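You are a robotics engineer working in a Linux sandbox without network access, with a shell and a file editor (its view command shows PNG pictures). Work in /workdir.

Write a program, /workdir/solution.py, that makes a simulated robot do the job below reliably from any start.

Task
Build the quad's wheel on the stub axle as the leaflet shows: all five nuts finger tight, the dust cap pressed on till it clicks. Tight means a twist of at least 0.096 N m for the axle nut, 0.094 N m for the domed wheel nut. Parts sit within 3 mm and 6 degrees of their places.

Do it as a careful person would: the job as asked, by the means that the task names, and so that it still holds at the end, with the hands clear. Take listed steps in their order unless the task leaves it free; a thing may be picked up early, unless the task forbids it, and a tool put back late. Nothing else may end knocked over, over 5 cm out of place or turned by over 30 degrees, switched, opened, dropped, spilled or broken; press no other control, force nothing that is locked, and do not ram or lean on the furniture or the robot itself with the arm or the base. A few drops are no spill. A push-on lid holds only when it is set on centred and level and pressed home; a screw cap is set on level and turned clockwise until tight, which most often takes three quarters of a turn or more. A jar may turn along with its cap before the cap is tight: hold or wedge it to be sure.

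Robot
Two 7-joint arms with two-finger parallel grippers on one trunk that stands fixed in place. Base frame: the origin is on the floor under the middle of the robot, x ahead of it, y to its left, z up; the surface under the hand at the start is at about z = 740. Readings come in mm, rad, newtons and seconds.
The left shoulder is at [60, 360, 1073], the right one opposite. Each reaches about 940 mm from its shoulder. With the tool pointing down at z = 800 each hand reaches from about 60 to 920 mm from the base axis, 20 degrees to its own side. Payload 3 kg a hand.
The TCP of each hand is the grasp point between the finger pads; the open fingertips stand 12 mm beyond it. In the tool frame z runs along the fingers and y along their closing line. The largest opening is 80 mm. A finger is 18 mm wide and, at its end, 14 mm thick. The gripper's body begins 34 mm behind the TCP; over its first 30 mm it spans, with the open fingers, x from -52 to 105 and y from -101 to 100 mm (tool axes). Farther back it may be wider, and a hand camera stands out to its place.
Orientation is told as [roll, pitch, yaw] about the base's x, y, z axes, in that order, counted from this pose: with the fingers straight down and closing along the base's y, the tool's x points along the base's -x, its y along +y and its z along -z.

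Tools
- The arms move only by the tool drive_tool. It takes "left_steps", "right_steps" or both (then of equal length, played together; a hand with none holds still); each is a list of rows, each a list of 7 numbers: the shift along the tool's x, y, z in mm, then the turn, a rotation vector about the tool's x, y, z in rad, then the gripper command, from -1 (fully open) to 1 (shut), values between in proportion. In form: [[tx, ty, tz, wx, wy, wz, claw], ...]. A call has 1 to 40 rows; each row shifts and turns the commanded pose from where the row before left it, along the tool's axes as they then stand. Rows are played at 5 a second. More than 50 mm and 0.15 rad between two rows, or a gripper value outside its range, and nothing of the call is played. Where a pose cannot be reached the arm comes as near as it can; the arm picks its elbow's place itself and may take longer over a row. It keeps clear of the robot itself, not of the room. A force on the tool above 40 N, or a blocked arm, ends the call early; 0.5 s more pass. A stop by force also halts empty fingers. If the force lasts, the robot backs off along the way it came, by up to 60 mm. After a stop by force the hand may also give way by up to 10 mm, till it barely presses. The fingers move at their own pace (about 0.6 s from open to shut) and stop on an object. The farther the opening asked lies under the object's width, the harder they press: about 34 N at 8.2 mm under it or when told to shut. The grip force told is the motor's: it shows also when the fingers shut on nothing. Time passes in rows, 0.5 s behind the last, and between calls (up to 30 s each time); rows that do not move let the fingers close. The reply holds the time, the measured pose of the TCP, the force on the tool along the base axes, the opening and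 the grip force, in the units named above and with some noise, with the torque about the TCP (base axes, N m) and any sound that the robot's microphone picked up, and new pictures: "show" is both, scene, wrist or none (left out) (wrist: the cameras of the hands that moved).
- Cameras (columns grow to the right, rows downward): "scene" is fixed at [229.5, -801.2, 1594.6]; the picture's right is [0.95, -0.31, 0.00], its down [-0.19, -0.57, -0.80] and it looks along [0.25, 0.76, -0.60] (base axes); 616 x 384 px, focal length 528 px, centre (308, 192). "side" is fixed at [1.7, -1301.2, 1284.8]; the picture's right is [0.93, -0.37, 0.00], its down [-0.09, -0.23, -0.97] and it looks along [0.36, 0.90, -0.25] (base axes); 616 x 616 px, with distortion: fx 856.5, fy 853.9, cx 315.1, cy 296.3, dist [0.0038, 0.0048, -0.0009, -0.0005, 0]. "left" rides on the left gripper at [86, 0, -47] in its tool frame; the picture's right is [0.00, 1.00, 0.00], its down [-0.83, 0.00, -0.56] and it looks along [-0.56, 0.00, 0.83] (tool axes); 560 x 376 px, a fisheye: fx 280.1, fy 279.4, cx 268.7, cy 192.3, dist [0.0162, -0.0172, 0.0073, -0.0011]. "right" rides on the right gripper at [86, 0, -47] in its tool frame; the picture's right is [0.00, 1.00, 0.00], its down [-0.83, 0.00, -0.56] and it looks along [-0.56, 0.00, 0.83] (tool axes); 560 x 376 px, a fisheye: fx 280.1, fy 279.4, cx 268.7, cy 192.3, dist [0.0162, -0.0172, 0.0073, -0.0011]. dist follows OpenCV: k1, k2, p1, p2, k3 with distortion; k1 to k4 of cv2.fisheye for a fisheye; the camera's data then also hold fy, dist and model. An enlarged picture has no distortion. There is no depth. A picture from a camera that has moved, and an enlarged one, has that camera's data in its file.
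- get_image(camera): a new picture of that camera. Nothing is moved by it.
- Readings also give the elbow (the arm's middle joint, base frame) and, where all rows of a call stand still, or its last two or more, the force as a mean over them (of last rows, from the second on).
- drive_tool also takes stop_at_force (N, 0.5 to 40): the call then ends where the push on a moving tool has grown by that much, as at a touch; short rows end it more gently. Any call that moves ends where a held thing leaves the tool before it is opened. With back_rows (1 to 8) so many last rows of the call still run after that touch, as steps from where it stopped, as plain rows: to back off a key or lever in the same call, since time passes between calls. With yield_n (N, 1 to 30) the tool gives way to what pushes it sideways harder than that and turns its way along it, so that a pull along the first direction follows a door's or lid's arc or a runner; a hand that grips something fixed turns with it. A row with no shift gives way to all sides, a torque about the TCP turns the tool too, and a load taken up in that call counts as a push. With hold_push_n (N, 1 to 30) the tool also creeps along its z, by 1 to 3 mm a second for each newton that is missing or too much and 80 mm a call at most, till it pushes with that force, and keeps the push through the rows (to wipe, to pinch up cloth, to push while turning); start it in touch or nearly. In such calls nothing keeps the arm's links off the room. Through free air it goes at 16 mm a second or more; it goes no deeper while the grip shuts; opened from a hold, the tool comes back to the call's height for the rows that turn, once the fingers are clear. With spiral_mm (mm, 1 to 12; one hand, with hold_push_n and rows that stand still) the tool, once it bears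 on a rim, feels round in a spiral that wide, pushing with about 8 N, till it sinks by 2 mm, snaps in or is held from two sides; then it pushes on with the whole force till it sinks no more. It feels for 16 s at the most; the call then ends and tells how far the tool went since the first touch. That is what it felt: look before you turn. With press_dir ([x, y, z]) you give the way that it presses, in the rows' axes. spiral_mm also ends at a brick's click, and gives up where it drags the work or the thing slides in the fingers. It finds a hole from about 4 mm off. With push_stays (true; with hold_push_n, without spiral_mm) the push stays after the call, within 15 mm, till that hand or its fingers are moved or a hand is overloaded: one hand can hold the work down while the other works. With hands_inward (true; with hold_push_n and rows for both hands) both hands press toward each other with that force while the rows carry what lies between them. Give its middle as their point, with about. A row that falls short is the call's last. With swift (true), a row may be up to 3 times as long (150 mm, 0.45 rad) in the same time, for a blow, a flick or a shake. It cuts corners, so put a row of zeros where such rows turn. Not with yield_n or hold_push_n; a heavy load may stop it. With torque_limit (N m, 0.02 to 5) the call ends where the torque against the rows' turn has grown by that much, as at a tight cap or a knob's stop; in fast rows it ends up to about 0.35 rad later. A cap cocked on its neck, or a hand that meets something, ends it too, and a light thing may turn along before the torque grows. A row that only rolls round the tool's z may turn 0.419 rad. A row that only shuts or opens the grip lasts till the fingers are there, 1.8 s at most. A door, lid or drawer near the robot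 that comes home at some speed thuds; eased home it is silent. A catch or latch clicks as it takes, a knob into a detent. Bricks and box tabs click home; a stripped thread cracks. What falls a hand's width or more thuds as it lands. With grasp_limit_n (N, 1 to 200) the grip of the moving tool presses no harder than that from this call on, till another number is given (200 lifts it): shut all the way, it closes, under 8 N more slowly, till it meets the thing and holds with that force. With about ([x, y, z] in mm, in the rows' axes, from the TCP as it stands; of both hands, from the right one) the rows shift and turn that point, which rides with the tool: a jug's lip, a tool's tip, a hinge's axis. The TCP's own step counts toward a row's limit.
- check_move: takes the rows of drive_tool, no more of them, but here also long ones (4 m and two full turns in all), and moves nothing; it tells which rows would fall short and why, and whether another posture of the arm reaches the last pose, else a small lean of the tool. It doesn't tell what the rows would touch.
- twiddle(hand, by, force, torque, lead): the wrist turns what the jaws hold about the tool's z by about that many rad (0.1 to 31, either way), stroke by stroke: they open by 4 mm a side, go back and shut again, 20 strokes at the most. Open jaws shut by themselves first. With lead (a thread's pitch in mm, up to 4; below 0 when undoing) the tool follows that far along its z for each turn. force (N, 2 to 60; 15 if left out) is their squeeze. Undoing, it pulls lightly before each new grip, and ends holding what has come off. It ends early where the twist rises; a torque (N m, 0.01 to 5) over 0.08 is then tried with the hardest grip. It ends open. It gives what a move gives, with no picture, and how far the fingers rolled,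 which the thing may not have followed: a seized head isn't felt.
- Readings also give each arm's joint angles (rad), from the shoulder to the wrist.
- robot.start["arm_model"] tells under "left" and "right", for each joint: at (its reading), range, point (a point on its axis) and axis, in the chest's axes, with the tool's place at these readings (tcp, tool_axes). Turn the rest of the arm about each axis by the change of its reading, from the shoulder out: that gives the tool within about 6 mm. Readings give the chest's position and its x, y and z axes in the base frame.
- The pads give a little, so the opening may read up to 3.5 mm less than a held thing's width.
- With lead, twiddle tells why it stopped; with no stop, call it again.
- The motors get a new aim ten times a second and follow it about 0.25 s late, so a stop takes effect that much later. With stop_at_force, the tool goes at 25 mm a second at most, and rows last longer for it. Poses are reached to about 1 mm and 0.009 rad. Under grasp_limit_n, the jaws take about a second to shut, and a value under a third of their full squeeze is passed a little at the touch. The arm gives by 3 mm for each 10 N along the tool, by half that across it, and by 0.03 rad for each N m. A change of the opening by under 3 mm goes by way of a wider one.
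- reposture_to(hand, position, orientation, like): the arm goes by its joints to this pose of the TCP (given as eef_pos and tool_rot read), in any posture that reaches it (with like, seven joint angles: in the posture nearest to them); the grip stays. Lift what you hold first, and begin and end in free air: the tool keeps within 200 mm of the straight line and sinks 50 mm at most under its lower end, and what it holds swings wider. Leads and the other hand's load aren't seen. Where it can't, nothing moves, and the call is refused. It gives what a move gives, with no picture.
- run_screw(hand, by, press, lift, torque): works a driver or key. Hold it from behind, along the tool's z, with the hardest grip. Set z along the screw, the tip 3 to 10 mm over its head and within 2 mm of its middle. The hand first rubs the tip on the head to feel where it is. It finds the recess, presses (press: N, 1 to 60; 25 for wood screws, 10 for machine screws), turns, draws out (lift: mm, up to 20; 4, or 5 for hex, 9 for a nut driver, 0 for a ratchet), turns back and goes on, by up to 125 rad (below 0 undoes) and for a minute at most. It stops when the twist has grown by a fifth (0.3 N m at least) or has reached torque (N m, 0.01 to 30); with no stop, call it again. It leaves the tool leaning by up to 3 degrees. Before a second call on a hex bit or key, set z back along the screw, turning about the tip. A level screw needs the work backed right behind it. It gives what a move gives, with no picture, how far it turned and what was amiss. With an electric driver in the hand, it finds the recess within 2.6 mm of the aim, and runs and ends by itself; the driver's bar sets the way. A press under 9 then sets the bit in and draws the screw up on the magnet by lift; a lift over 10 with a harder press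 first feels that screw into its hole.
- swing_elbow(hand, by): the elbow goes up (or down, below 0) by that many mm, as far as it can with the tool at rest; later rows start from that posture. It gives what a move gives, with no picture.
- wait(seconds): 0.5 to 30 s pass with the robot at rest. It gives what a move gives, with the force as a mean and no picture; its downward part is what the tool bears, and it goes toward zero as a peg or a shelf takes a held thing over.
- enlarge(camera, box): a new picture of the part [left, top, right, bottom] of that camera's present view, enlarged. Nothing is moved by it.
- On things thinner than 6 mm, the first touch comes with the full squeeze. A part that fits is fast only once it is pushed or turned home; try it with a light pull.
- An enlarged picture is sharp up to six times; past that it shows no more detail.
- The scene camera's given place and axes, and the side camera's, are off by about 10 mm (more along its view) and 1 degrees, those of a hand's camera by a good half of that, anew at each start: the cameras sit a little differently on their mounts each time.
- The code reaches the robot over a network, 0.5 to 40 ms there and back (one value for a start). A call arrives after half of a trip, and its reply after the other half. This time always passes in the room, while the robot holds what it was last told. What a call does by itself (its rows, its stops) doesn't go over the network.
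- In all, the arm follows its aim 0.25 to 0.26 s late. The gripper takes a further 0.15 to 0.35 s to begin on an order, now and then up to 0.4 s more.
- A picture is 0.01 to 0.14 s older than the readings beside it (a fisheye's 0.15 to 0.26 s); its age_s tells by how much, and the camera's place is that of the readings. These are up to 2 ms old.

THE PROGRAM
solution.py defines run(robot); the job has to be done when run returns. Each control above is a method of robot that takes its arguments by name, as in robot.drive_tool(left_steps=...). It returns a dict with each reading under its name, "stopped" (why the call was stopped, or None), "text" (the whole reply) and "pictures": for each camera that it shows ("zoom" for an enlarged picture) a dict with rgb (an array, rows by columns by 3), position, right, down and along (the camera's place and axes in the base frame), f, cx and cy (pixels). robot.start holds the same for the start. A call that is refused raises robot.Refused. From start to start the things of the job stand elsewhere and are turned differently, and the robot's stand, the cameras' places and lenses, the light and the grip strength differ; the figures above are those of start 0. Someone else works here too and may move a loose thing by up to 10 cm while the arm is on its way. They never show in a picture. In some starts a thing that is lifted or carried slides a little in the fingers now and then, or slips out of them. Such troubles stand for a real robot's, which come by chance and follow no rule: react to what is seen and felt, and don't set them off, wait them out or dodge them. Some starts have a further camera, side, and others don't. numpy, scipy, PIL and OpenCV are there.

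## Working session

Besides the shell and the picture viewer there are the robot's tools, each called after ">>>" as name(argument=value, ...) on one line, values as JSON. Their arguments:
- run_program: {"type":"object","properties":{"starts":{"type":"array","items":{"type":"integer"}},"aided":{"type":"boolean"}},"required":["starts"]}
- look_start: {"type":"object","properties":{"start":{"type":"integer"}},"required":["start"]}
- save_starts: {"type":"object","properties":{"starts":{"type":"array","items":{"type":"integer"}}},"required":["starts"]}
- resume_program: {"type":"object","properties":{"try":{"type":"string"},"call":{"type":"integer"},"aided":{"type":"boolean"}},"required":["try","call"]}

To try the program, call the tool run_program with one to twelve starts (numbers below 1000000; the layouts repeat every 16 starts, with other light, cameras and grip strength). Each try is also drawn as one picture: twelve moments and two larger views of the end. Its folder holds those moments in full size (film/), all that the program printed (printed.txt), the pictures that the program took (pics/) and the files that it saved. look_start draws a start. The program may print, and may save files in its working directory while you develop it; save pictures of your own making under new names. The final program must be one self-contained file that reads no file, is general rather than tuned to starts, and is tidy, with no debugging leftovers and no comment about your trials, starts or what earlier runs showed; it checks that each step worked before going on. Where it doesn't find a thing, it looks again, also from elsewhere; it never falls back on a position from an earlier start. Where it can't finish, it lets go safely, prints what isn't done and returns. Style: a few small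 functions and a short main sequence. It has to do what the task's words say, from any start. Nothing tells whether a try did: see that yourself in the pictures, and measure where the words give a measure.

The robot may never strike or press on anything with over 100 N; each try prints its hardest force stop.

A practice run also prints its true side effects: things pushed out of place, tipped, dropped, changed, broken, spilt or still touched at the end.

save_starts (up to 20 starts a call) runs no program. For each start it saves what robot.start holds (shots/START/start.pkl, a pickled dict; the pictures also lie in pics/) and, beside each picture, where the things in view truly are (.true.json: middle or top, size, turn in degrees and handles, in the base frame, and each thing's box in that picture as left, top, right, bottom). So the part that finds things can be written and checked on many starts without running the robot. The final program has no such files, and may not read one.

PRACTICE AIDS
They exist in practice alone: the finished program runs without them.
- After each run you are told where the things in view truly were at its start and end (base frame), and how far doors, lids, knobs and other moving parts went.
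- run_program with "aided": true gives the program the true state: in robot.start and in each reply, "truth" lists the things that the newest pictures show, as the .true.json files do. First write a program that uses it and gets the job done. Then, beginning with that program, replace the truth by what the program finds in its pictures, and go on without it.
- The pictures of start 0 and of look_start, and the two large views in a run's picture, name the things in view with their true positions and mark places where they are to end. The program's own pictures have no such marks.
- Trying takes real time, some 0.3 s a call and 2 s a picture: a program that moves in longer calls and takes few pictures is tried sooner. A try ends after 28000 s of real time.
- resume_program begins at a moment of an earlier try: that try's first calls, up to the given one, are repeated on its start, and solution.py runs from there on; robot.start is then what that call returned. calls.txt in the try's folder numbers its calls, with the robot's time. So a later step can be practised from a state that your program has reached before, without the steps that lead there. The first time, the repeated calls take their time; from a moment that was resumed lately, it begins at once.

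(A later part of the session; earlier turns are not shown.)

```bash
cd /workdir; cat src/d_parts.py
```

```text
# ---------------------------------------------------------------- the parts and how they look

STUD_CIRCLE = 33.0


def ring(radius, z, count=40, at=(0, 0), facing=0):
    """Edge points as rows of place, tangent and the side from which they show (zero: from all sides)."""
    angle = np.linspace(0, TURN, count, endpoint=False)
    cos, sin, zero = np.cos(angle), np.sin(angle), 0 * angle
    return np.stack([at[0] + radius * cos, at[1] + radius * sin, zero + z, -sin, cos, zero,
                     facing * cos, facing * sin, zero], 1)


def four_rings(radius, z):
    return np.vstack([ring(radius, z, 16, STUD_CIRCLE * heading(k * np.pi / 2)) for k in range(4)])


def hexagon(across, z, facing=0):
    flats = np.repeat(ring(across / 2, z, 6, facing=facing), 7, axis=0)
    flats[:, :3] += flats[:, 3:6] * np.tile(np.linspace(-0.24, 0.24, 7) * across, 6)[:, None]
    return flats


def sides(start, end, x=0):
    """A straight edge between two points given as y and z, and its mirror image."""
    ys, zs = np.linspace(start, end, round(apart(start, end)) + 2)[1:-1].T
    return np.array([(x, side * y, z, 0, side * (end[0] - start[0]), end[1] - start[1], 0, 0, 0)
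                     for y, z in zip(ys, zs) for side in (-1, 1)])


@dataclass(eq=False)
class Kind:
    name: str
    count: int
    radius: float
    height: float
    edges: list
    colour: tuple                               # its name, and the radius and height where it shows
    width: float                                # the opening at which the fingers meet it
    tips: float                                 # the fingertips above its underside when it is held
    period: float = 0.0                         # the turn after which it looks the same (0: round)
    inside: bool = False                        # held by spreading the fingers in its bore
    becomes: "Kind" = None                      # of a fallen part: what a quarter turn makes of it

    def upright(self):
        return self.becomes.upright() if self.becomes else self

    def rings(self):
        return [edges for edges in self.edges if np.ptp(np.hypot(*edges[:, :2].T)) < 2]


def on_its_side(kind, height, period, edges):
    """A part that lies with its underside toward y; the edges are given as if it stood."""
    edges = (np.vstack(edges).reshape(-1, 3)[:, [1, 2, 0]] * (1, -1, 1)).reshape(-1, 9)
    edges[:, :3] += (0, kind.height / 2, height / 2)
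    return Kind(kind.name, kind.count, np.hypot(kind.height, height) / 2, height, [edges], (kind.colour[0], 3, height),
                2 * kind.radius, max(2, height / 2 - 6), period, becomes=kind)


COLLAR = Kind("brass collar", 1, 11, 8, [ring(11, 7.4), ring(6.4, 7.4), ring(11, 0.1, facing=1)],
              ("brass", 8.7, 8), 22, 1.5)
BEARING = Kind("wheel bearing", 2, 16, 10,
               [ring(13.45, 9.75), ring(8.9, 9.75), ring(15.9, 9.7), ring(15.8, 0.2, facing=1)],
               ("red", 11.2, 9.8), 32, 5)
TUBE = Kind("distance tube", 1, 9, 20, [ring(8.95, 19.6), ring(6.45, 19.6), ring(8.9, 0.3, facing=1)],
            ("steel", 7.7, 20), 18, 6)
HUB = Kind("wheel hub", 1, 43, 53, [ring(42.7, 35, 60), ring(16.3, 44.5), ring(20.8, 44.5), four_rings(3, 53.1)],
           ("steel", 39, 35), 42, 36.5, np.pi / 2)
AXLE_NUT = Kind("axle nut", 1, 10.5, 10, [hexagon(17, 10), ring(5.33, 10), ring(10.45, 1.8, facing=1)],
                ("steel", 7, 10), 17, 5.5, np.pi / 3)
LOWER_RIM = Kind("lower rim half", 1, 64, 22,
                 [ring(21.45, 22.2), ring(50.8, 20.7, facing=1), four_rings(4.65, 22.2), ring(63.8, 0.2, facing=1)],
                 ("red", 43, 22), 14, 17.5, np.pi / 2, True)
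TYRE = Kind("tyre", 1, 109, 58, [ring(51.7, 45.4, 80), ring(51.7, 11.4, 80, facing=-1)],
            ("black", 80, 56), 75, 33, 0, True)
UPPER_RIM = Kind("upper rim half", 1, 64, 22, [ring(64, 22, 60), ring(49.45, 22), ring(21.2, 1), four_rings(4.5, 1.5)],
                 ("red", 57, 22), 68, 6, np.pi / 2, True)
DOMED_NUT = Kind("domed nut", 4, 7.5, 28, [ring(3, 28, 24), hexagon(13, 22, 1), hexagon(13, 0, 1)],
                 ("steel", 2, 28), 13, 16, np.pi / 3)
CAP = Kind("dust cap", 1, 16, 26, [ring(15.9, 21), ring(15.9, 0.3, facing=1)],
           ("black", 13, 24), 32, 12)
KINDS = [TYRE, LOWER_RIM, UPPER_RIM, HUB, BEARING, CAP, COLLAR, AXLE_NUT, TUBE, DOMED_NUT]

LYING_TUBE = on_its_side(TUBE, 18, np.pi, [ring(9, 0.2, facing=1), ring(9, 19.8, facing=1), sides((9, 0), (9, 20))])
LYING_NUT = on_its_side(DOMED_NUT, 13, TURN, [
    hexagon(13, 0, 1), hexagon(13, 22, 1), sides((7.5, 0), (7.5, 22)), sides((3.75, 0), (3.75, 22), 6.5),
    sides((6.2, 23), (4.9, 26.2)), sides((4.9, 26.2), (2, 28.4))])
LYING_CAP = on_its_side(CAP, 32, TURN, [ring(15.9, 0.3, facing=1), sides((15.9, 0), (15.9, 21)),
                                        sides((14, 23), (4, 26))])
UPTURNED_CAP = replace(CAP, edges=[ring(15.9, 25.8), ring(12.9, 25.8), ring(15.9, 5, facing=1)], becomes=LYING_CAP)
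STANDING, LYING = KINDS + [UPTURNED_CAP], [LYING_TUBE, LYING_NUT, LYING_CAP]


def axes_of(pose):
    """A part's axes. Its pose is the middle of its underside, its turn, and two numbers of a lean."""
    return rot([pose[4], pose[5], 0]) @ rot(pose[3] * UP)


def placed(edges, pose):
    """Places, tangents and facings of edge points."""
    R = axes_of(pose)
    return pose[:3] + edges[:, :3] @ R.T, edges[:, 3:6] @ R.T, edges[:, 6:] @ R.T


def showing(view, edges, pose):
    """Those edge points that face the camera and are not behind a finger or the axle."""
    places, _, facings = placed(edges, pose)
    rays = view.pose()[0] - places
    rays /= np.linalg.norm(rays, axis=1)[:, None]
    faces = (np.sum(facings * rays, 1) > 0.15) | ~facings.any(1)
    sight = places[:, None] + np.arange(0, 60.0)[:, None] * rays[:, None]
    x, y, z = np.moveaxis((sight - view.tcp) @ view.R, -1, 0)
    depth = abs(y) - view.width / 2
    hidden = (abs(x) < 10) & (z < TIP + 1) & (depth > -0.5) & (depth < 15 + 0.6 * np.clip(-z - 5, 0, 20))
    if view.axle is not None:
        x, y, z = np.moveaxis(sight - view.axle, -1, 0)
        hidden |= (np.hypot(x, y) < 5.2) & (z < AXLE_TIP)
    return edges[faces & ~hidden.any(1)]


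def nearby_edges(view, places, tangents, reach):
    """For each point the strongest edge within `reach` pixels: its pixel, its normal, and whether there is one."""
    pixels = view.project(places)
    normals = (view.project(places + 0.1 * tangents) - pixels)[:, ::-1] * (1, -1)
    normals /= np.linalg.norm(normals, axis=1)[:, None] + 1e-12
    offsets = np.arange(-reach - 1, reach + 1.01, 0.5)
    line = np.clip(pixels[:, None] + offsets[:, None] * normals[:, None], -9, 9999).astype(np.float32)
    profile = cv2.remap(view.log, line[..., 0], line[..., 1], cv2.INTER_LINEAR, borderMode=cv2.BORDER_REPLICATE)
    slope = np.linalg.norm(profile[:, 2:] - profile[:, :-2], axis=2)
    best, row = slope[:, 1:-1].argmax(1) + 1, np.arange(len(pixels))
    before, top, after = slope[row, best - 1], slope[row, best], slope[row, best + 1]
    found = (top >= np.maximum(before, after)) & (top > 0.03) & view.holds(places)
    return pixels + (offsets[best + 1] + 0.5 * summit(before, top, after))[:, None] * normals, normals, found


def edge_misses(view, kind, pose, free, reach):
    """Pixels from the part's edges to the picture's, their slopes by the `free` numbers, and the edges sought."""
    edges = showing(view, np.vstack(kind.edges), pose)
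    span = max(1.5, round(reach * view.f / np.linalg.norm(pose[:3] - view.pose()[0])))
    if len(edges) < 10:
        return np.zeros(0), np.zeros((0, len(free))), 10
    pixels, normals, found = nearby_edges(view, *placed(edges, pose)[:2], span)
    now, *nudged = [np.sum((view.project(placed(edges, pose + nudge)[0]) - pixels) * normals, 1)[found] / span
                    for nudge in [0, *1e-3 * np.eye(6)[free]]]
    return now, (nudged - now).T * 1e3, len(edges)


def fit(views, kind, pose, free=(0, 1, 3), reach=2.0):
    """Adjusts the `free` numbers of a pose to the pictures' edges; returns it with the share of edges found."""
    pose, free = np.array(pose, float), [i for i in free if i != 3 or kind.period]
    for span in (reach, reach / 2, 0.6, 0.4, 0.3):
        misses, slopes, sought = zip(*(edge_misses(view, kind, pose, free, span) for view in views))
        misses, slopes, change = np.concatenate(misses), np.vstack(slopes), np.zeros(len(free))
        for _ in range(8):
            weighted = slopes.T / (1 + (4 * (misses + slopes @ change)) ** 2)
            change = -np.linalg.solve(weighted @ slopes + 0.003 * np.eye(len(free)), weighted @ misses)
        pose[free] += change
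    return pose, len(misses) / sum(sought)


def colours(view, points):
    """For each colour, at which of a two-dimensional array of points the picture shows it."""
    seen = view.sample(view.soft, points)
    shade = np.log(seen + 5) - view.table_shade
    red, green, blue = np.moveaxis(shade, -1, 0)
    bright = shade.mean(-1)
    found = dict(table=np.linalg.norm(shade - bright[..., None], axis=-1) < 0.085, red=red - green > 0.6,
                 brass=(green - blue > 0.2) & (red - green < 0.6) & (red > green),
                 tape=(green - blue > 0.35) & (red - green < 0.5), plate=blue - green > 0.3)
    found["black"] = (bright < -0.45) & ~(found["table"] | found["red"] | found["brass"])
    found["steel"] = ~(found["red"] | found["brass"])
    found["brass"] |= (seen[..., :2].min(-1) > 235) & ~found["table"]      # a glint has no colour
    return {name: where & view.holds(points) for name, where in found.items()}


def colour_share(view, kind, place):
    """How much of the part's colour shows where it should, if the part is at this place."""
    colour, radius, z = kind.colour
    return colours(view, place + ring(radius, z)[None, :, :3])[colour].mean()


def stands_alone(view, kind, place):
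    """Whether the part's colour shows at a place, with bare table or plate round it."""
    around = colours(view, place + ring(kind.radius + 10, 0)[None, :, :3])
    return colour_share(view, kind, place) > 0.55 and np.mean(around["table"] | around["tape"] | around["plate"]) > 0.3


def is_hollow(view, place):
    """Whether the cap at this place shows its dark inside within a lighter rim."""
    rim, inside = (view.sample(view.log, place + ring(radius, CAP.height)[None, :, :3]).mean() for radius in (14.4, 11))
    return rim - inside > 0.27


def edge_field(image):
    """An image's edges as complex numbers: up to 1 in size, with twice their normal's angle."""
    field = np.sum((cv2.Scharr(image, -1, 0, 1) + 1j * cv2.Scharr(image, -1, 1, 0)) ** 2, 2) / 32 ** 2
    return field / (abs(field) + 0.04 ** 2)


def ring_scores(view, kind, grid, step):
    """How well the picture's edges run like the rings of the part, if it stands at each point of a grid."""
    x, y, _ = np.moveaxis(level_grid(np.zeros(3), (kind.radius // step + 2) * step, step), -1, 0)
    scores = []
    for edges in kind.rings():
        if edges[0, 2] > kind.height / 2:
            band = np.exp(-((np.hypot(x, y) - np.hypot(*edges[:, :2].T).mean()) / step) ** 2)
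            kernel = band / band.sum() * np.exp(-2j * np.arctan2(y, x))
            field = edge_field(view.sample(view.log, grid + edges[0, 2] * UP))
            scores.append(signal.fftconvolve(field, kernel, "same").real)
    return np.mean(scores, 0)


def outline_scores(view, kind, grid, step, turns):
    """How well they run like the edges of the part, if it lies at each point of the grid; a map for each turn."""
    edges = np.array([edge for edge in kind.edges[0] if edge[2] > 0.4 * kind.height])
    heights, level = np.unique(np.round(edges[:, 2] / 2) * 2, return_inverse=True)
    fields = np.array([ndimage.gaussian_filter(edge_field(view.sample(view.log, grid + z * UP)), 0.6)
                       for z in heights], "complex64")
    seen = colours(view, grid + kind.height * UP)
    solid = seen[kind.colour[0]] & ~seen["table"] & ~seen["plate"]
    lit = ndimage.uniform_filter(1.0 * (solid & (seen["black"] == (kind is LYING_CAP))), 4)     # no mere shadow
    i, j = np.nonzero(ndimage.binary_erosion(solid, iterations=2))
    scores = np.zeros((len(turns), *grid.shape[:2]))
    for score, turn in zip(scores, turns):
        places, tangents, _ = placed(edges, np.array([0, 0, 0, turn, 0, 0]))
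        di, dj, _ = np.round(places / step).astype(int).T
        wanted = -np.exp(-2j * np.arctan2(tangents[:, 1], tangents[:, 0])).astype("complex64")
        cells = (i * len(grid) + j)[:, None] + (level * len(grid) + di) * len(grid) + dj
        crown = np.round((kind.becomes.height / 2 - 3.5) * heading(turn - np.pi / 2) / step) @ (len(grid), 1, 0)
        score[i, j] = (0.85 * (fields.take(cells, mode="wrap") @ wanted).real / len(edges)
                       + 0.15 * lit.take(i * len(grid) + j + int(crown), mode="wrap"))
    return scores


def best_fit(views, kind, place, lean=(0, 0), **options):
    """The best fit near a place, over all turns of the part."""
    turns = np.arange(0, kind.period, 2.5 / min(kind.radius, STUD_CIRCLE)) if kind.period else [0]
    return max((fit(views, kind, [*place, turn, *lean], **options) for turn in turns), key=lambda found: found[1])


def sightings(view, kind, middle, half):
    """Poses and scores of what looks like this kind of part, resting within `half` of `middle` and at its height."""
    step, turns, found = max(0.8, kind.radius / 50), np.arange(0, kind.period, np.pi / 24), []
    grid = level_grid(middle, half + kind.radius + 2 * step, step)
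    maps = outline_scores(view, kind, grid, step, turns) if kind in LYING else ring_scores(view, kind, grid, step)[None]
    score = maps.max(0)
    peaks = (score == ndimage.maximum_filter(score, 7)) & (score > 0.25) & (abs(grid - middle).max(2) <= half)
    for i, j in np.argwhere(peaks)[np.argsort(-score[peaks])]:
        if all(apart(grid[i, j], pose) > kind.radius / 2 for pose, _ in found) and stands_alone(view, kind, grid[i, j]):
            pose, share = (fit([view], kind, [*grid[i, j], turns[maps[:, i, j].argmax()], 0, 0], reach=1.5)
                           if kind in LYING else best_fit([view], kind, grid[i, j], reach=1.5))
            found.append((pose, (score[i, j] + 2 * share) / 3))
            DBG.append((score[i, j], share))  # dev
            if len(found) > 2 * kind.count + 2:
                break
    return found


def leaning_sighting(views, kind, middle):
    """The best pose and its score for a large part that is tipped, or propped up on other things, near a place."""
    rings, shifts = replace(kind, edges=kind.rings(), period=0), level_grid(middle, 70, 3.5).reshape(-1, 1, 3) - middle
    leans = [lean for lean in level_grid(np.zeros(3), 1, 0.125).reshape(-1, 3) if np.hypot(*lean[:2]) < 1.02]
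    poses = [np.r_[middle + z * UP - rot(lean)[:, 2] * kind.height / 2, 0, lean[:2]]
             for z in range(20, 125, 12) for lean in leans]
    scores = np.zeros((len(poses), len(shifts)))
    for view in views:
        field = ndimage.gaussian_filter(edge_field(view.log), 1.5 * view.f / np.linalg.norm(middle - view.pose()[0]))
        field = np.dstack([field.real, field.imag]).astype(np.float32)
        for score, pose in zip(scores, poses):
            places, tangents, _ = placed(showing(view, np.vstack(rings.edges)[::4], pose), pose)
            wanted = -np.exp(-2j * np.arctan2(*(view.project(places + tangents) - view.project(places)).T))
            score += (view.sample(field, places + shifts).view("complex64")[..., 0] @ wanted).real
    guesses = [poses[k] + np.r_[shifts[scores[k].argmax(), 0], 0, 0, 0] for k in np.argsort(-scores.max(1))[:40]]
    pose, _ = max((fit(views, rings, guess, range(6), 4) for guess in guesses), key=lambda found: found[1])
    return best_fit(views, kind, pose[:3], pose[4:], free=range(6))
DBG = []  # dev
```

```bash
cd /workdir; cat src/e_bench.py
```

```text
# ---------------------------------------------------------------- the bench: what lies where, and where a hand fits

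CELL = 3.0                                      # the grain of the bench's map
BARE_AXLE, WITH_HUB, WITH_RIM, WITH_TYRE = (9, 84), (43, 84), (64, 84), (109, 95)     # radius and height
FOREIGN_HEIGHTS = [(0, 25), (1200, 105), (8000, 140)]       # a thing over this area is taken as that high at its edge
LEANS = np.arange(-6, 7) * 0.1


@dataclass(eq=False)
class Part:
    kind: Kind
    pose: np.ndarray
    score: float = 1.0                          # how well it matched the picture


@dataclass
class Grasp:
    hand: Hand
    tcp: np.ndarray
    yaw: float
    lean: np.ndarray
    width: float                                # the opening at which the fingers meet the part
    gap: float = 0.0                            # to the nearest thing in the way
    worth: float = 0.0

    def moved(self, pose, to):
        """The same grasp on the part at another pose."""
        tcp, turn = to[:3] + axes_of(to) @ axes_of(pose).T @ (self.tcp - pose[:3]), to[3] - pose[3]
        lean = rot(turn * UP) @ (self.lean - [*pose[4:], 0]) + [*to[4:], 0]
        return Grasp(self.hand, tcp, self.yaw + turn, lean, self.width)


@dataclass
class Load:
    """A part in a hand."""
    kind: Kind
    offset: np.ndarray                          # its underside's middle, in tool axes
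    width: float
    origin: np.ndarray                          # its pose when it was taken
    grasp: Grasp
    place: np.ndarray                           # where the hand had it last


def askew(kind, turn):
    """How far fingers at this turn from a part are from its flats, or from the middle between its studs."""
    if kind in LYING:
        return abs(nearest(turn, 0, np.pi / 2))
    return abs(nearest(turn - kind.period / 2, 0, kind.period)) if kind.period and kind is not LOWER_RIM else 0


def hold(hand, kind, pose, yaw, tilt):
    """The grasp on a part at this yaw, leaning by `tilt` about the closing line."""
    width, ahead, low = kind.width, np.clip(11 * tilt, -5, 5), kind.tips
    if tilt:
        low = min(low, max(3, kind.height - (14 if kind.inside else 8)))
    if tilt and kind is HUB:                    # its boss is too low for leaning fingers: they take two studs
        width, ahead = 54.7, ahead - np.sign(tilt) * STUD_CIRCLE / np.sqrt(2)
    if kind in LYING and abs(np.cos(yaw - pose[3])) > 0.7:      # end to end
        width, low = kind.becomes.height, 2
    tips, lean = pose[:3] + ahead * heading(yaw) + (low + 9 * abs(np.sin(tilt))) * UP, lean_to(yaw, tilt)
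    return Grasp(hand, tips - TIP * attitude(yaw, lean)[:, 2], yaw, lean, width).moved(np.r_[pose[:4], 0, 0], pose)


def opening(kind, width):
    """How far the fingers are open on their way to a part."""
    return max(0, width - 14) if kind.inside else width + 12


def hover_height(kind):
    """How far over a grasp the hand stops for a close look."""
    return max(62 - kind.tips, 40)


@lru_cache
def hand_outline(*widths):
    """Points on the gripper's body, the camera, the wrist and the fingers at these openings, in tool axes."""
    def block(xs, ys, zs):
        return [(x, y, z) for x in xs for y in ys for z in zs]

    def pair(*ys):
        return [side * (width / 2 + y) for y in ys for side in (-1, 1) for width in widths]

    palm = np.linspace(-101, 101, 21)
    body = (block((-19, 19), palm, (-34,)) + block((-28, 28), palm[::4], (-110,))
            + block((-52, -30), (-17, 0, 17), (-47, -84)) + block((96,), (-13, 13), (-49,))
            + block((77, 110), (-13, 13), (-66,)) + [*ring(46, -113, 12)[:, :3], *ring(60, -200, 12)[:, :3]])
    fingers = (block((-9, 0, 9), pair(0, 7, 14), (TIP, 4, -5)) + block((-10, 10), pair(10, 21), (-15,))
               + block((-10, 10), pair(27), (-25,)))
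    return np.array(body), np.array(fingers)


def credit(kind):
    """What speaks for a match beside its edges: a colour other than bare steel, and the cap's hollow."""
    return 0.1 * (kind.colour[0] != "steel") + 0.2 * (kind is UPTURNED_CAP)


def studs(pose):
    return [pose[:3] + STUD_CIRCLE * heading(pose[3] + k * np.pi / 2) for k in range(4)]


class Bench:
    def __init__(self, left, right, plate):
        self.left, self.right, self.plate, self.axle = left, right, plate, plate[:3]
        self.due = {kind: kind.count for kind in KINDS}     # how many are still to be fitted
        self.parts, self.loads = [], {}                     # the loose ones, and the last load of each kind
        self.wheel, self.hub = BARE_AXLE, None              # what stands on the plate, and the hub's pose there
        self.surveys = 0
        self.grid = level_grid(self.axle + [30, -90, 0], 540, CELL)
        self.from_foreign = None                            # the map of the first survey that found every part

    def missing(self, kind):
        return self.due[kind] - sum(part.kind.upright() is kind for part in self.parts)

    def has_place(self, part):
        """Whether a part can be where it seems: on the plate or beside it, and clear of all else."""
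        pose, radius = part.pose, part.kind.upright().radius
        out = abs((pose[:3] - self.axle) @ rot(self.plate[3] * UP))[:2].max()
        on_plate = pose[2] > self.axle[2] + PLATE_TOP / 2
        others = [(other.pose, other.kind.upright().radius - 4) for other in self.parts]
        others += [(screw, 3) for screw in plate_screws(self.plate)] + [(self.axle, 13)]
        return ((out < 54 if on_plate else out > 54 + radius / 2) and apart(pose, self.axle) > self.wheel[0]
                and all(apart(pose, place) > max(radius, size) + min(radius, size, 21) for place, size in others)
                and (self.from_foreign is None or self.lookup(self.from_foreign, pose[None])[0] > 6))

    def take_stock(self, views):
        """Lists the loose parts, the best matches first. What is not plainly seen is sought on the plate, and lying."""
        table = [(wide, tile, middle, 135) for wide, tile, middle in views]
        plate = [(wide, tile, self.axle + PLATE_TOP * UP, 54) for wide, tile, middle in views
                 if apart(middle, self.axle) < 180]
        found, self.parts = [], []
        for kinds, patches in ((STANDING, table), (STANDING, plate), (LYING, table + plate)):
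            self.parts = [part for part in self.parts if part.score > 0.78]
            found += [Part(kind, pose, score + credit(kind))
                      for kind in kinds if self.missing(kind.upright()) for wide, tile, middle, half in patches
                      for pose, score in sightings(wide if kind.radius > 40 else tile, kind, middle, half)
                      if score > 0.64 and (kind is not UPTURNED_CAP or is_hollow(tile, pose[:3]))]
            self.parts = []
            for part in sorted(found, key=lambda part: -part.score):
                if self.missing(part.kind.upright()) and self.has_place(part):
                    self.parts.append(part)
        self.found = found  # dev

    def seek_leaning(self, views):
        """A large part that is still missing may be tipped, or propped up, where a hand had it last."""
        for kind, load in self.loads.items():
            if kind.radius > 40 and self.missing(kind):
                near = [wide for wide, _, _ in sorted(views, key=lambda view: apart(view[2], load.place))[:2]]
                pose, share = leaning_sighting(near, kind, np.r_[load.place[:2], self.axle[2]])
                say(self, "leaning", kind.name, load.place, pose, round(share, 2), truth_near(self, pose, 40))  # dev
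                if share > 0.6 and (apart(pose, self.axle) > 4 or np.hypot(*pose[4:]) > 0.1):
                    self.parts.append(Part(kind, pose))

    def map_floor(self, views):
        """Notes how far each spot is from foreign things, and from the bare table's end."""
        own = [(self.axle, max(76, self.wheel[0]))] + [(part.pose, part.kind.radius) for part in self.parts]
        own = np.any([np.linalg.norm(self.grid[..., :2] - at[:2], axis=2) < radius + 8 for at, radius in own], 0)
        bare = own.copy()
        for wide, _, _ in views:
            seen = colours(wide, self.grid)
            tape = seen["tape"] & ndimage.binary_opening(seen["tape"] | own, np.ones((17, 1)))      # a long, flat strip
            bare |= seen["table"] | ndimage.binary_dilation(tape)
        bare = areas(ndimage.binary_opening(~ndimage.binary_opening(~bare, np.ones((3, 3))), np.ones((4, 4)))) > 8000
        things = ~bare & ~((np.cumsum(bare, 0) == 0) & (bare.sum(0) > 30))      # before the table is free air
        size = areas(things | ndimage.binary_closing(things, np.ones((7, 7))))
        self.foreign = [(distances(size > area), height) for area, height in FOREIGN_HEIGHTS]
        self.from_edge, self.wall = distances(~bare), self.grid[bare][:, 1].max()
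        if self.from_foreign is None and not any(self.missing(kind) for kind in KINDS):
            self.from_foreign = self.from_edge

    def lookup(self, chart, points):
        cells = (points[..., :2] - self.grid[0, 0, :2]) / CELL
        return ndimage.map_coordinates(chart, np.moveaxis(cells, -1, 0), order=1, mode="nearest")

    def posts(self, without=(), wheel=None):
        """The known things as upright cylinders: x, y, radius, height."""
        posts = [(*self.axle[:2], *size) for size in (wheel or self.wheel, (16, 38), (60, PLATE_TOP))]
        for screw in plate_screws(self.plate):
            posts += [(*screw[:2], 6, SCREW_TOP), (*screw[:2], 14, PLATE_TOP)]
        return posts + [(*part.pose[:2], part.kind.radius, part.pose[2] - self.axle[2] + part.kind.height)
                        for part in self.parts if part not in without]

    def gaps(self, points, posts):
        """How far points are from everything but the table top."""
        x, y, radius, top = np.array(posts).T
        z = points[..., 2] - self.axle[2]
        level = np.hypot(points[..., :1] - x, points[..., 1:2] - y) - radius
        return np.min([np.maximum(level, z[..., None] - top).min(-1), self.wall - points[..., 1],
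                       *(self.lookup(chart, points) + np.maximum(0, z - top) for chart, top in self.foreign)], 0)

    def room(self, grasp, kind, pose, posts):
        """The hand's least distance from anything, in this grasp on a part; none if it is out of reach."""
        if not grasp.hand.reaches(grasp.tcp, grasp.yaw, grasp.lean):
            return -np.inf
        R, posts = attitude(grasp.yaw, grasp.lean), [post for post in posts if post[3] > pose[2] - self.axle[2] + 1]
        body, fingers = (grasp.tcp + points @ R.T for points in hand_outline(opening(kind, grasp.width), grasp.width))
        exposed = body if kind.inside else np.vstack([body, fingers])
        return min(self.gaps(exposed, posts).min(), body[:, 2].min() - self.axle[2] - 2)

    def grasp(self, hand, kind, pose, posts, leans=(0,)):
        """The roomiest way for this hand to take a part at a pose, leaning and turning as little as it can."""
        bearing, choices = hand.bearing(pose), []
        for yaw in nearest(pose[3], bearing, np.pi / 36) + np.arange(-40, 41) * np.pi / 36:
            for tilt in leans if askew(kind, yaw - pose[3]) < 0.28 else ():
                grasp = hold(hand, kind, pose, yaw, tilt)
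                grasp.gap = self.room(grasp, kind, pose, posts)
                lens = grasp.tcp + hover_height(kind) * UP + attitude(yaw, grasp.lean) @ LENS
                hidden = self.gaps(np.linspace(pose[:3] + kind.height / 2 * UP, lens, 20), posts).min() < 4
                effort = abs(tilt) * (8 + 15 * abs(np.sin(yaw - bearing))) + 0.6 * abs(yaw - bearing + 0.3 * hand.sign)
                risk = 15 * askew(kind, yaw - pose[3]) + 6 * hidden + 2 * (grasp.width != kind.width)
                grasp.worth = 4 * min(grasp.gap, 5) + min(grasp.gap, 12) - effort - risk
                choices.append(grasp)
        return max(choices, key=lambda choice: choice.worth)

    def flip(self, hand, kind, pose, posts):
        """Two grasps that bring a fallen part's end down. Both point toward that end, with half a roll between them."""
        best, easy = hand.flip_way(pose), hand.bearing(pose) - 0.8 * hand.sign
        way = nearest(pose[3] + np.pi / 2, best, kind.period) if kind.period else best
        end, lean = pose[:3] + kind.becomes.height / 2 * heading(way), lean_to(way, 0.82)
        tips = end - 11 * heading(way) + max(8.2, kind.height / 2 - 3) * UP
        first = Grasp(hand, tips - TIP * attitude(0, lean)[:, 2], nearest(way + np.pi, easy, TURN), lean, kind.width)
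        offset, lean = (end + kind.height / 2 * UP - first.tcp) @ attitude(first.yaw, lean), lean_to(way, 0.56)
        second = Grasp(hand, pose[:3] - attitude(way, lean) @ offset, nearest(way, easy, TURN), lean, kind.width)
        if abs(way - best) < 0.25 and all(hand.reaches(g.tcp + 160 * UP, g.yaw, g.lean) for g in (first, second)):
            first.gap = min(self.room(grasp, kind, pose, posts) for grasp in (first, second))
        return first, second

    def wheel_by(self, kind):
        """The most that can stand on the plate when it is this kind's turn."""
        late = kind.upright() in (UPPER_RIM, DOMED_NUT, CAP)
        return max(self.wheel, WITH_TYRE if late else WITH_RIM if kind is TYRE else WITH_HUB)

    def is_handy(self, hand, kind, pose, posts):
        """Whether a part at this pose can be taken upright by the left hand or, if fallen, turned by the given one."""
        if kind.becomes:
            return self.flip(hand, kind, pose, posts)[0].gap > 6
        return (self.left.reaches(pose[:3] + kind.tips * UP, spare=25)
                and self.grasp(self.left, kind, pose, posts).gap > 9)

    def free_spot(self, part, grasp):
        """A handy pose where this grasp can set the part down; one that lies is turned ready for its flip."""
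        kind, hand, spots = part.kind, grasp.hand, self.grid[::3, ::3].reshape(-1, 3)
        posts = self.posts([part], self.wheel_by(kind))
        clear = np.minimum(self.gaps(spots, posts), self.lookup(self.from_edge, spots) - 15) - kind.radius
        worth = np.minimum(clear, 15 if kind.inside else 45) - 0.03 * np.linalg.norm(spots - part.pose[:3], axis=1)
        for spot in spots[clear > 5][np.argsort(-worth[clear > 5])]:
            turn = part.pose[3] + hand.bearing(spot) - hand.bearing(part.pose)
            if kind in LYING:
                easy = part.pose[3] + hand.bearing(spot) - 0.8 * hand.sign - grasp.yaw
                turn = nearest(hand.flip_way(spot) - np.pi / 2, easy, kind.period)
            pose = np.r_[spot, turn, 0, 0]
            fits = self.room(grasp.moved(part.pose, pose), kind, pose, self.posts([part])) > 6
            if fits and apart(spot, part.pose) > 40 and self.is_handy(hand, kind, pose, posts):
                return pose
        raise Trouble(f"there is no free spot for the {kind.name}")


def distances(mask):
    """For each cell of a map, how far it is from the marked ones; below zero among them."""
    return ndimage.distance_transform_edt(~mask, CELL) - ndimage.distance_transform_edt(mask, CELL)


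def areas(mask):
    """For each cell of a map, the area of the patch that it belongs to."""
    patches, _ = ndimage.label(mask)
    return np.bincount(patches.ravel())[patches] * mask * CELL ** 2
```

```bash
cd /workdir; cat src/f_work.py
```

```text
# ---------------------------------------------------------------- finding, taking and moving parts

CRUISE, CARRY = 175, 105                        # above the table: an empty hand's TCP, a carried part's underside
TUCK = 0.35                                     # a clockwise roll swings the left elbow out, so it starts tucked in
TILES = [(110, 230), (110, 30), (110, -170), (110, -370), (-110, -370), (-110, -170), (-110, 30), (-110, 230)]
VIEWPOINTS = [(0, 0, 330), (-25, 40, 310), (25, -40, 350)]      # each new survey shifts its tiles and its distance
WALL_SIDE = 195                                 # how far left of the axle the camera may aim, to stay off the wall


def survey(bench):
    """Looks over the whole bench and lists the loose parts anew."""
    hand, views = bench.left, []
    park(bench.right)
    *shift, distance = VIEWPOINTS[bench.surveys % len(VIEWPOINTS)]
    bench.surveys += 1
    hand.rise(bench.axle[2] + CRUISE)
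    hand.grip(80)
    hand.swing(bench.axle + 280 * UP, hand.bearing(bench.axle))
    middles = [bench.axle + [*np.add(tile, shift), 0] for tile in TILES]
    for middle in sorted(middles, key=lambda place: apart(place, hand.shoulder) < 580):
        near = apart(middle, hand.shoulder) < 580
        for pose in [(0, -LENS_PITCH)] if near else [(-np.pi, LENS_PITCH), (-np.pi, 0.85)]:
            if hand.point_camera(np.minimum(middle, bench.axle + [999, WALL_SIDE, 0]), distance, *pose):
                break
        TAG[0] = "survey"  # dev
        views.append((hand.look(middle, 400), hand.look(middle, 165), middle))
    hand.swing(bench.axle + 280 * UP, hand.bearing(bench.axle), tuck=TUCK)
    bench.take_stock(views)
    bench.seek_leaning(views)
    bench.map_floor(views)
    say(bench, "survey: missing", [k.name for k in KINDS if bench.missing(k)], [(p.kind.name, "lying" if p.kind in LYING else "other", p.pose[:4]) for p in bench.parts if p.kind.becomes or p.pose[2] > bench.axle[2] + 5])  # dev


def park(hand):
    if apart(hand.tcp, hand.home) > 10:
        hand.rise(TABLE + CRUISE)
        hand.swing(hand.home, 0)


def approach(bench, grasp, above):
    """Takes the empty hand from on high to a pose over a grasp; it turns where there is room for that."""
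    hand, high = grasp.hand, bench.axle[2] + CRUISE
    park(bench.right if hand is bench.left else bench.left)
    hand.rise(high)
    station, wrist = bench.axle + CRUISE * UP if hand is bench.left else hand.home, grasp.yaw - hand.bearing(grasp.tcp)
    if apart(hand.tcp, station) > 80 and apart(hand.tcp, hand.home) > 20:
        hand.go(station, hand.yaw + hand.bearing(station) - hand.bearing(hand.tcp), rest=0)
    hand.swing(station, hand.bearing(station) + wrist, tuck=(TUCK + 0.15 * wrist) * (hand is bench.left))
    hand.go([*grasp.tcp[:2], high], grasp.yaw, grasp.lean, rest=0)
    hand.go(grasp.tcp + above * UP, grasp.yaw, grasp.lean, step=25, rest=3)


def close_on(kind, pose, grasp):
    """Lowers the open hand from just over a part and grips it."""
    hand = grasp.hand
    if hand.lower(grasp.tcp + UP, 5, grasp.lean):
        raise Trouble(f"the fingers met something on their way to the {kind.name}")
    hand.trim(grasp.tcp, grasp.yaw, grasp.lean)
    hand.grip(grasp.width + 12 if kind.inside else 0)
    if abs(hand.width - grasp.width) > 3.5:
        NOTES.append(f"width {hand.width}")  # dev
        hand.grip(opening(kind, grasp.width))
        raise Trouble(f"the fingers missed the {kind.name}")
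    hand.load = Load(kind, (pose[:3] - hand.tcp) @ hand.R * [1, 0, 1], hand.width, pose, grasp, hand.tcp)


def look_closely(hand, part):
    """The part's pose in a picture from close by or, failing that, from higher up."""
    kind = part.kind
    for _ in range(2):
        TAG[0] = "hover " + kind.name  # dev
        view = hand.look(part.pose[:3] + kind.height / 2 * UP, kind.radius + 12)
        pose, share = fit([view], kind, part.pose, reach=2.5)
        if share < 0.75:
            pose, share = max([(pose, share)] + [fit([view], kind, part.pose + np.r_[3.5 * heading(k), 0, 0, 0])
                                                 for k in np.arange(6) * np.pi / 3], key=lambda found: found[1])
        NOTES.append(f"{hand.robot.t:.0f} hover {kind.name} {'fallen' if kind.becomes else ''} {hand.side} {pose[:3]} {(pose - part.pose)[[0, 1, 3]]} {share:.2f} lean {np.linalg.norm(hand.lean):.2f}")  # dev
        if share > 0.62:
            return pose
        hand.go(hand.tcp + 60 * UP, lean=hand.lean, rest=3)
    raise Trouble(f"the {kind.name} is no longer where it was seen")


def take(bench, part, grasp):
    """Looks at the part from close by, grips it and lifts it."""
    hand, kind = grasp.hand, part.kind
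    hand.rise(bench.axle[2] + CRUISE)
    hand.grip(opening(kind, grasp.width))
    approach(bench, grasp, hover_height(kind))
    pose = look_closely(hand, part)
    grasp = grasp.moved(part.pose, pose)
    hand.go([*grasp.tcp[:2], pose[2] + TIP + max(kind.height + 6, 34)], grasp.yaw, grasp.lean, step=12, rest=0)
    close_on(kind, pose, grasp)
    bench.parts.remove(part)
    bench.loads[kind] = hand.load
    hand.rise(hand.tcp[2] + 10, step=6)
    hand.rise(hand.tcp[2] + bench.axle[2] + CARRY - held_pose(hand)[2] + kind.radius * np.hypot(*pose[4:]))


def held_pose(hand):
    load = hand.load
    return np.r_[hand.tcp + hand.R @ load.offset, load.origin[3] + hand.yaw - load.grasp.yaw, 0, 0]


def carry(bench, hand, place, yaw, lean=(0, 0, 0)):
    """Brings the held part on high over a place; returns the TCP that puts its underside at that place."""
    tcp = place - attitude(yaw, lean) @ hand.load.offset
    over = np.r_[tcp[:2], tcp[2] - place[2] + bench.axle[2] + CARRY]
    hand.rise(over[2] - 2)
    hand.go(over, hand.yaw + hand.bearing(tcp) - hand.bearing(hand.tcp), lean, step=30, rest=0)
    hand.go(over, yaw, lean, rest=2)
    return tcp


def release(hand):
    hand.grip(max(10.5, opening(hand.load.kind, hand.load.width + 1)))      # never so narrow as to clamp the axle


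def put_down(hand, tcp, lean):
    """Lowers the held part from on high till it touches, and lets go."""
    hand.go(tcp + 18 * UP, lean=lean, step=20)
    hand.lower(tcp - 5 * UP, 4, lean, step=2)
    release(hand)
    hand.rise(hand.tcp[2] + 30, step=12)


def set_down(bench, hand, pose):
    """Carries the held part to a pose on the bench."""
    kind, grasp = hand.load.kind, hand.load.grasp.moved(hand.load.origin, pose)
    put_down(hand, carry(bench, hand, pose[:3], grasp.yaw, grasp.lean), grasp.lean)
    bench.parts.append(Part(kind, pose))


def ferry(bench, part):
    """Moves a part to a handy spot; a neighbour that hems it in goes first."""
    def best_grasp(part, without):
        return max((bench.grasp(hand, part.kind, part.pose, bench.posts(without), LEANS)
                    for hand in (bench.left, bench.right)), key=lambda grasp: grasp.worth)

    grasp = best_grasp(part, [part])
    if grasp.gap < 3:
        neighbours = [(other, best_grasp(other, [other])) for other in bench.parts
                      if other is not part and apart(other.pose, part.pose) < other.kind.radius + 110]
        part, grasp = max([(part, grasp)] + [choice for choice in neighbours if choice[1].gap > 3],
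                          key=lambda choice: best_grasp(part, [part, choice[0]]).gap)
    if grasp.gap < 1:
        raise Trouble(f"no hand can get at the {part.kind.name}")
    spot = bench.free_spot(part, grasp)
    say(bench, "ferry", part.kind.name, part.pose[:2], "to", spot[:2], "gap", round(grasp.gap, 1))  # dev
    take(bench, part, grasp)
    set_down(bench, grasp.hand, spot)


def turn_over(bench, part):
    """Gives a fallen part a quarter turn toward upright; where there is no room for that, it is moved first."""
    first, second = max((bench.flip(hand, part.kind, part.pose, bench.posts([part]))
                         for hand in (bench.left, bench.right)), key=lambda grasps: grasps[0].gap)
    if first.gap < 4:
        return ferry(bench, part)
    take(bench, part, first)
    hand, second = first.hand, second.moved(part.pose, first.hand.load.origin)
    hand.rise(bench.axle[2] + CRUISE)
    hand.go([*second.tcp[:2], hand.tcp[2]], second.yaw, second.lean)
    put_down(hand, second.tcp, second.lean)
    say(bench, "flipped", part.kind.name, hand.side, second.tcp, "gap", round(first.gap, 1))  # dev
    survey(bench)


def push_upright(bench, part):
    """Strokes the raised edge of the tipped hub backward, so that it falls onto its foot."""
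    axis = axes_of(part.pose)[:, 2]
    way, over = np.arctan2(axis[1], axis[0]), part.pose[:3] + 35 * axis + (24 + TIP) * UP
    for hand in (bench.left, bench.right):
        yaw = nearest(way, hand.bearing(over), np.pi)
        start, end = (Grasp(hand, over + ahead * heading(way), yaw, np.zeros(3), 0) for ahead in (25, -50))
        if min(bench.room(grasp, HUB, part.pose, bench.posts([part])) for grasp in (start, end)) > 0:
            hand.grip(0)
            approach(bench, start, 40)
            if not hand.lower(start.tcp, 6):
                hand.move(end.tcp, step=3, stop_at_force=12)
            return
    raise Trouble("no hand can get at the tipped hub")


def tidy_up(bench):
    """Surveys the bench, and lays flat the large parts that have fallen askew."""
    for _ in range(4):
        survey(bench)
        part = max(bench.parts, key=lambda part: np.hypot(*part.pose[4:]), default=None)
        if part is None or not part.pose[4:].any():
            return
        if part.kind is HUB and np.hypot(*part.pose[4:]) > 0.6:
            push_upright(bench, part)
        else:
            ferry(bench, part)
    raise Trouble(f"the {part.kind.name} could not be laid flat")


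def direct_grasp(bench, part, without, wheel):
    """The left hand's upright grasp on a part beside that wheel; it has no gap where the part lies under it."""
    grasp = bench.grasp(bench.left, part.kind, part.pose, bench.posts(without, wheel))
    grasp.gap = min(grasp.gap, apart(part.pose, bench.axle) - wheel[0] - part.kind.radius + 2)
    return grasp


def fetch(bench, kind):
    """Ends with a part of this kind upright in the left hand."""
    for _ in range(9):
        choices = [(part, direct_grasp(bench, part, [part], bench.wheel))
                   for part in bench.parts if part.kind.upright() is kind]
        if not choices:
            raise Trouble(f"no {kind.name} was found")
        part, grasp = max(choices, key=lambda choice: (choice[0].kind is kind, choice[1].gap))
        if part.kind.becomes:
            turn_over(bench, part)
        elif grasp.gap < 4:
            ferry(bench, part)
        else:
            return take(bench, part, grasp)
    raise Trouble(f"the {kind.name} could not be brought within reach")


def make_room(bench, kind, wheel):
    """Moves aside what the wheel would cover or hem in, once a part of this kind has made it that large."""
    for _ in range(12):
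        in_way = [part for part in bench.parts
                  if part.kind is not kind and apart(part.pose, bench.axle) < wheel[0] + part.kind.radius + 60
                  and direct_grasp(bench, part, bench.parts, wheel).gap < 4]
        if not in_way:
            return
        ferry(bench, in_way[0])
    raise Trouble(f"no room could be made for the {kind.name}")


def free_hands(bench):
    """After trouble: what a hand still holds goes back to its place and the hands go up. Tells whether one did."""
    put_back = False
    for hand in (bench.left, bench.right):
        if hand.load and hand.load.origin[2] < bench.axle[2] + 15:
            with suppress(Trouble):
                if not hand.move(hand.tcp + 12 * UP, lean=hand.lean, step=3, stop_at_force=12):
                    set_down(bench, hand, hand.load.origin)
                    put_back = True
        if hand.load:
            release(hand)
        hand.rise(bench.axle[2] + CRUISE, step=15)
    return put_back
```

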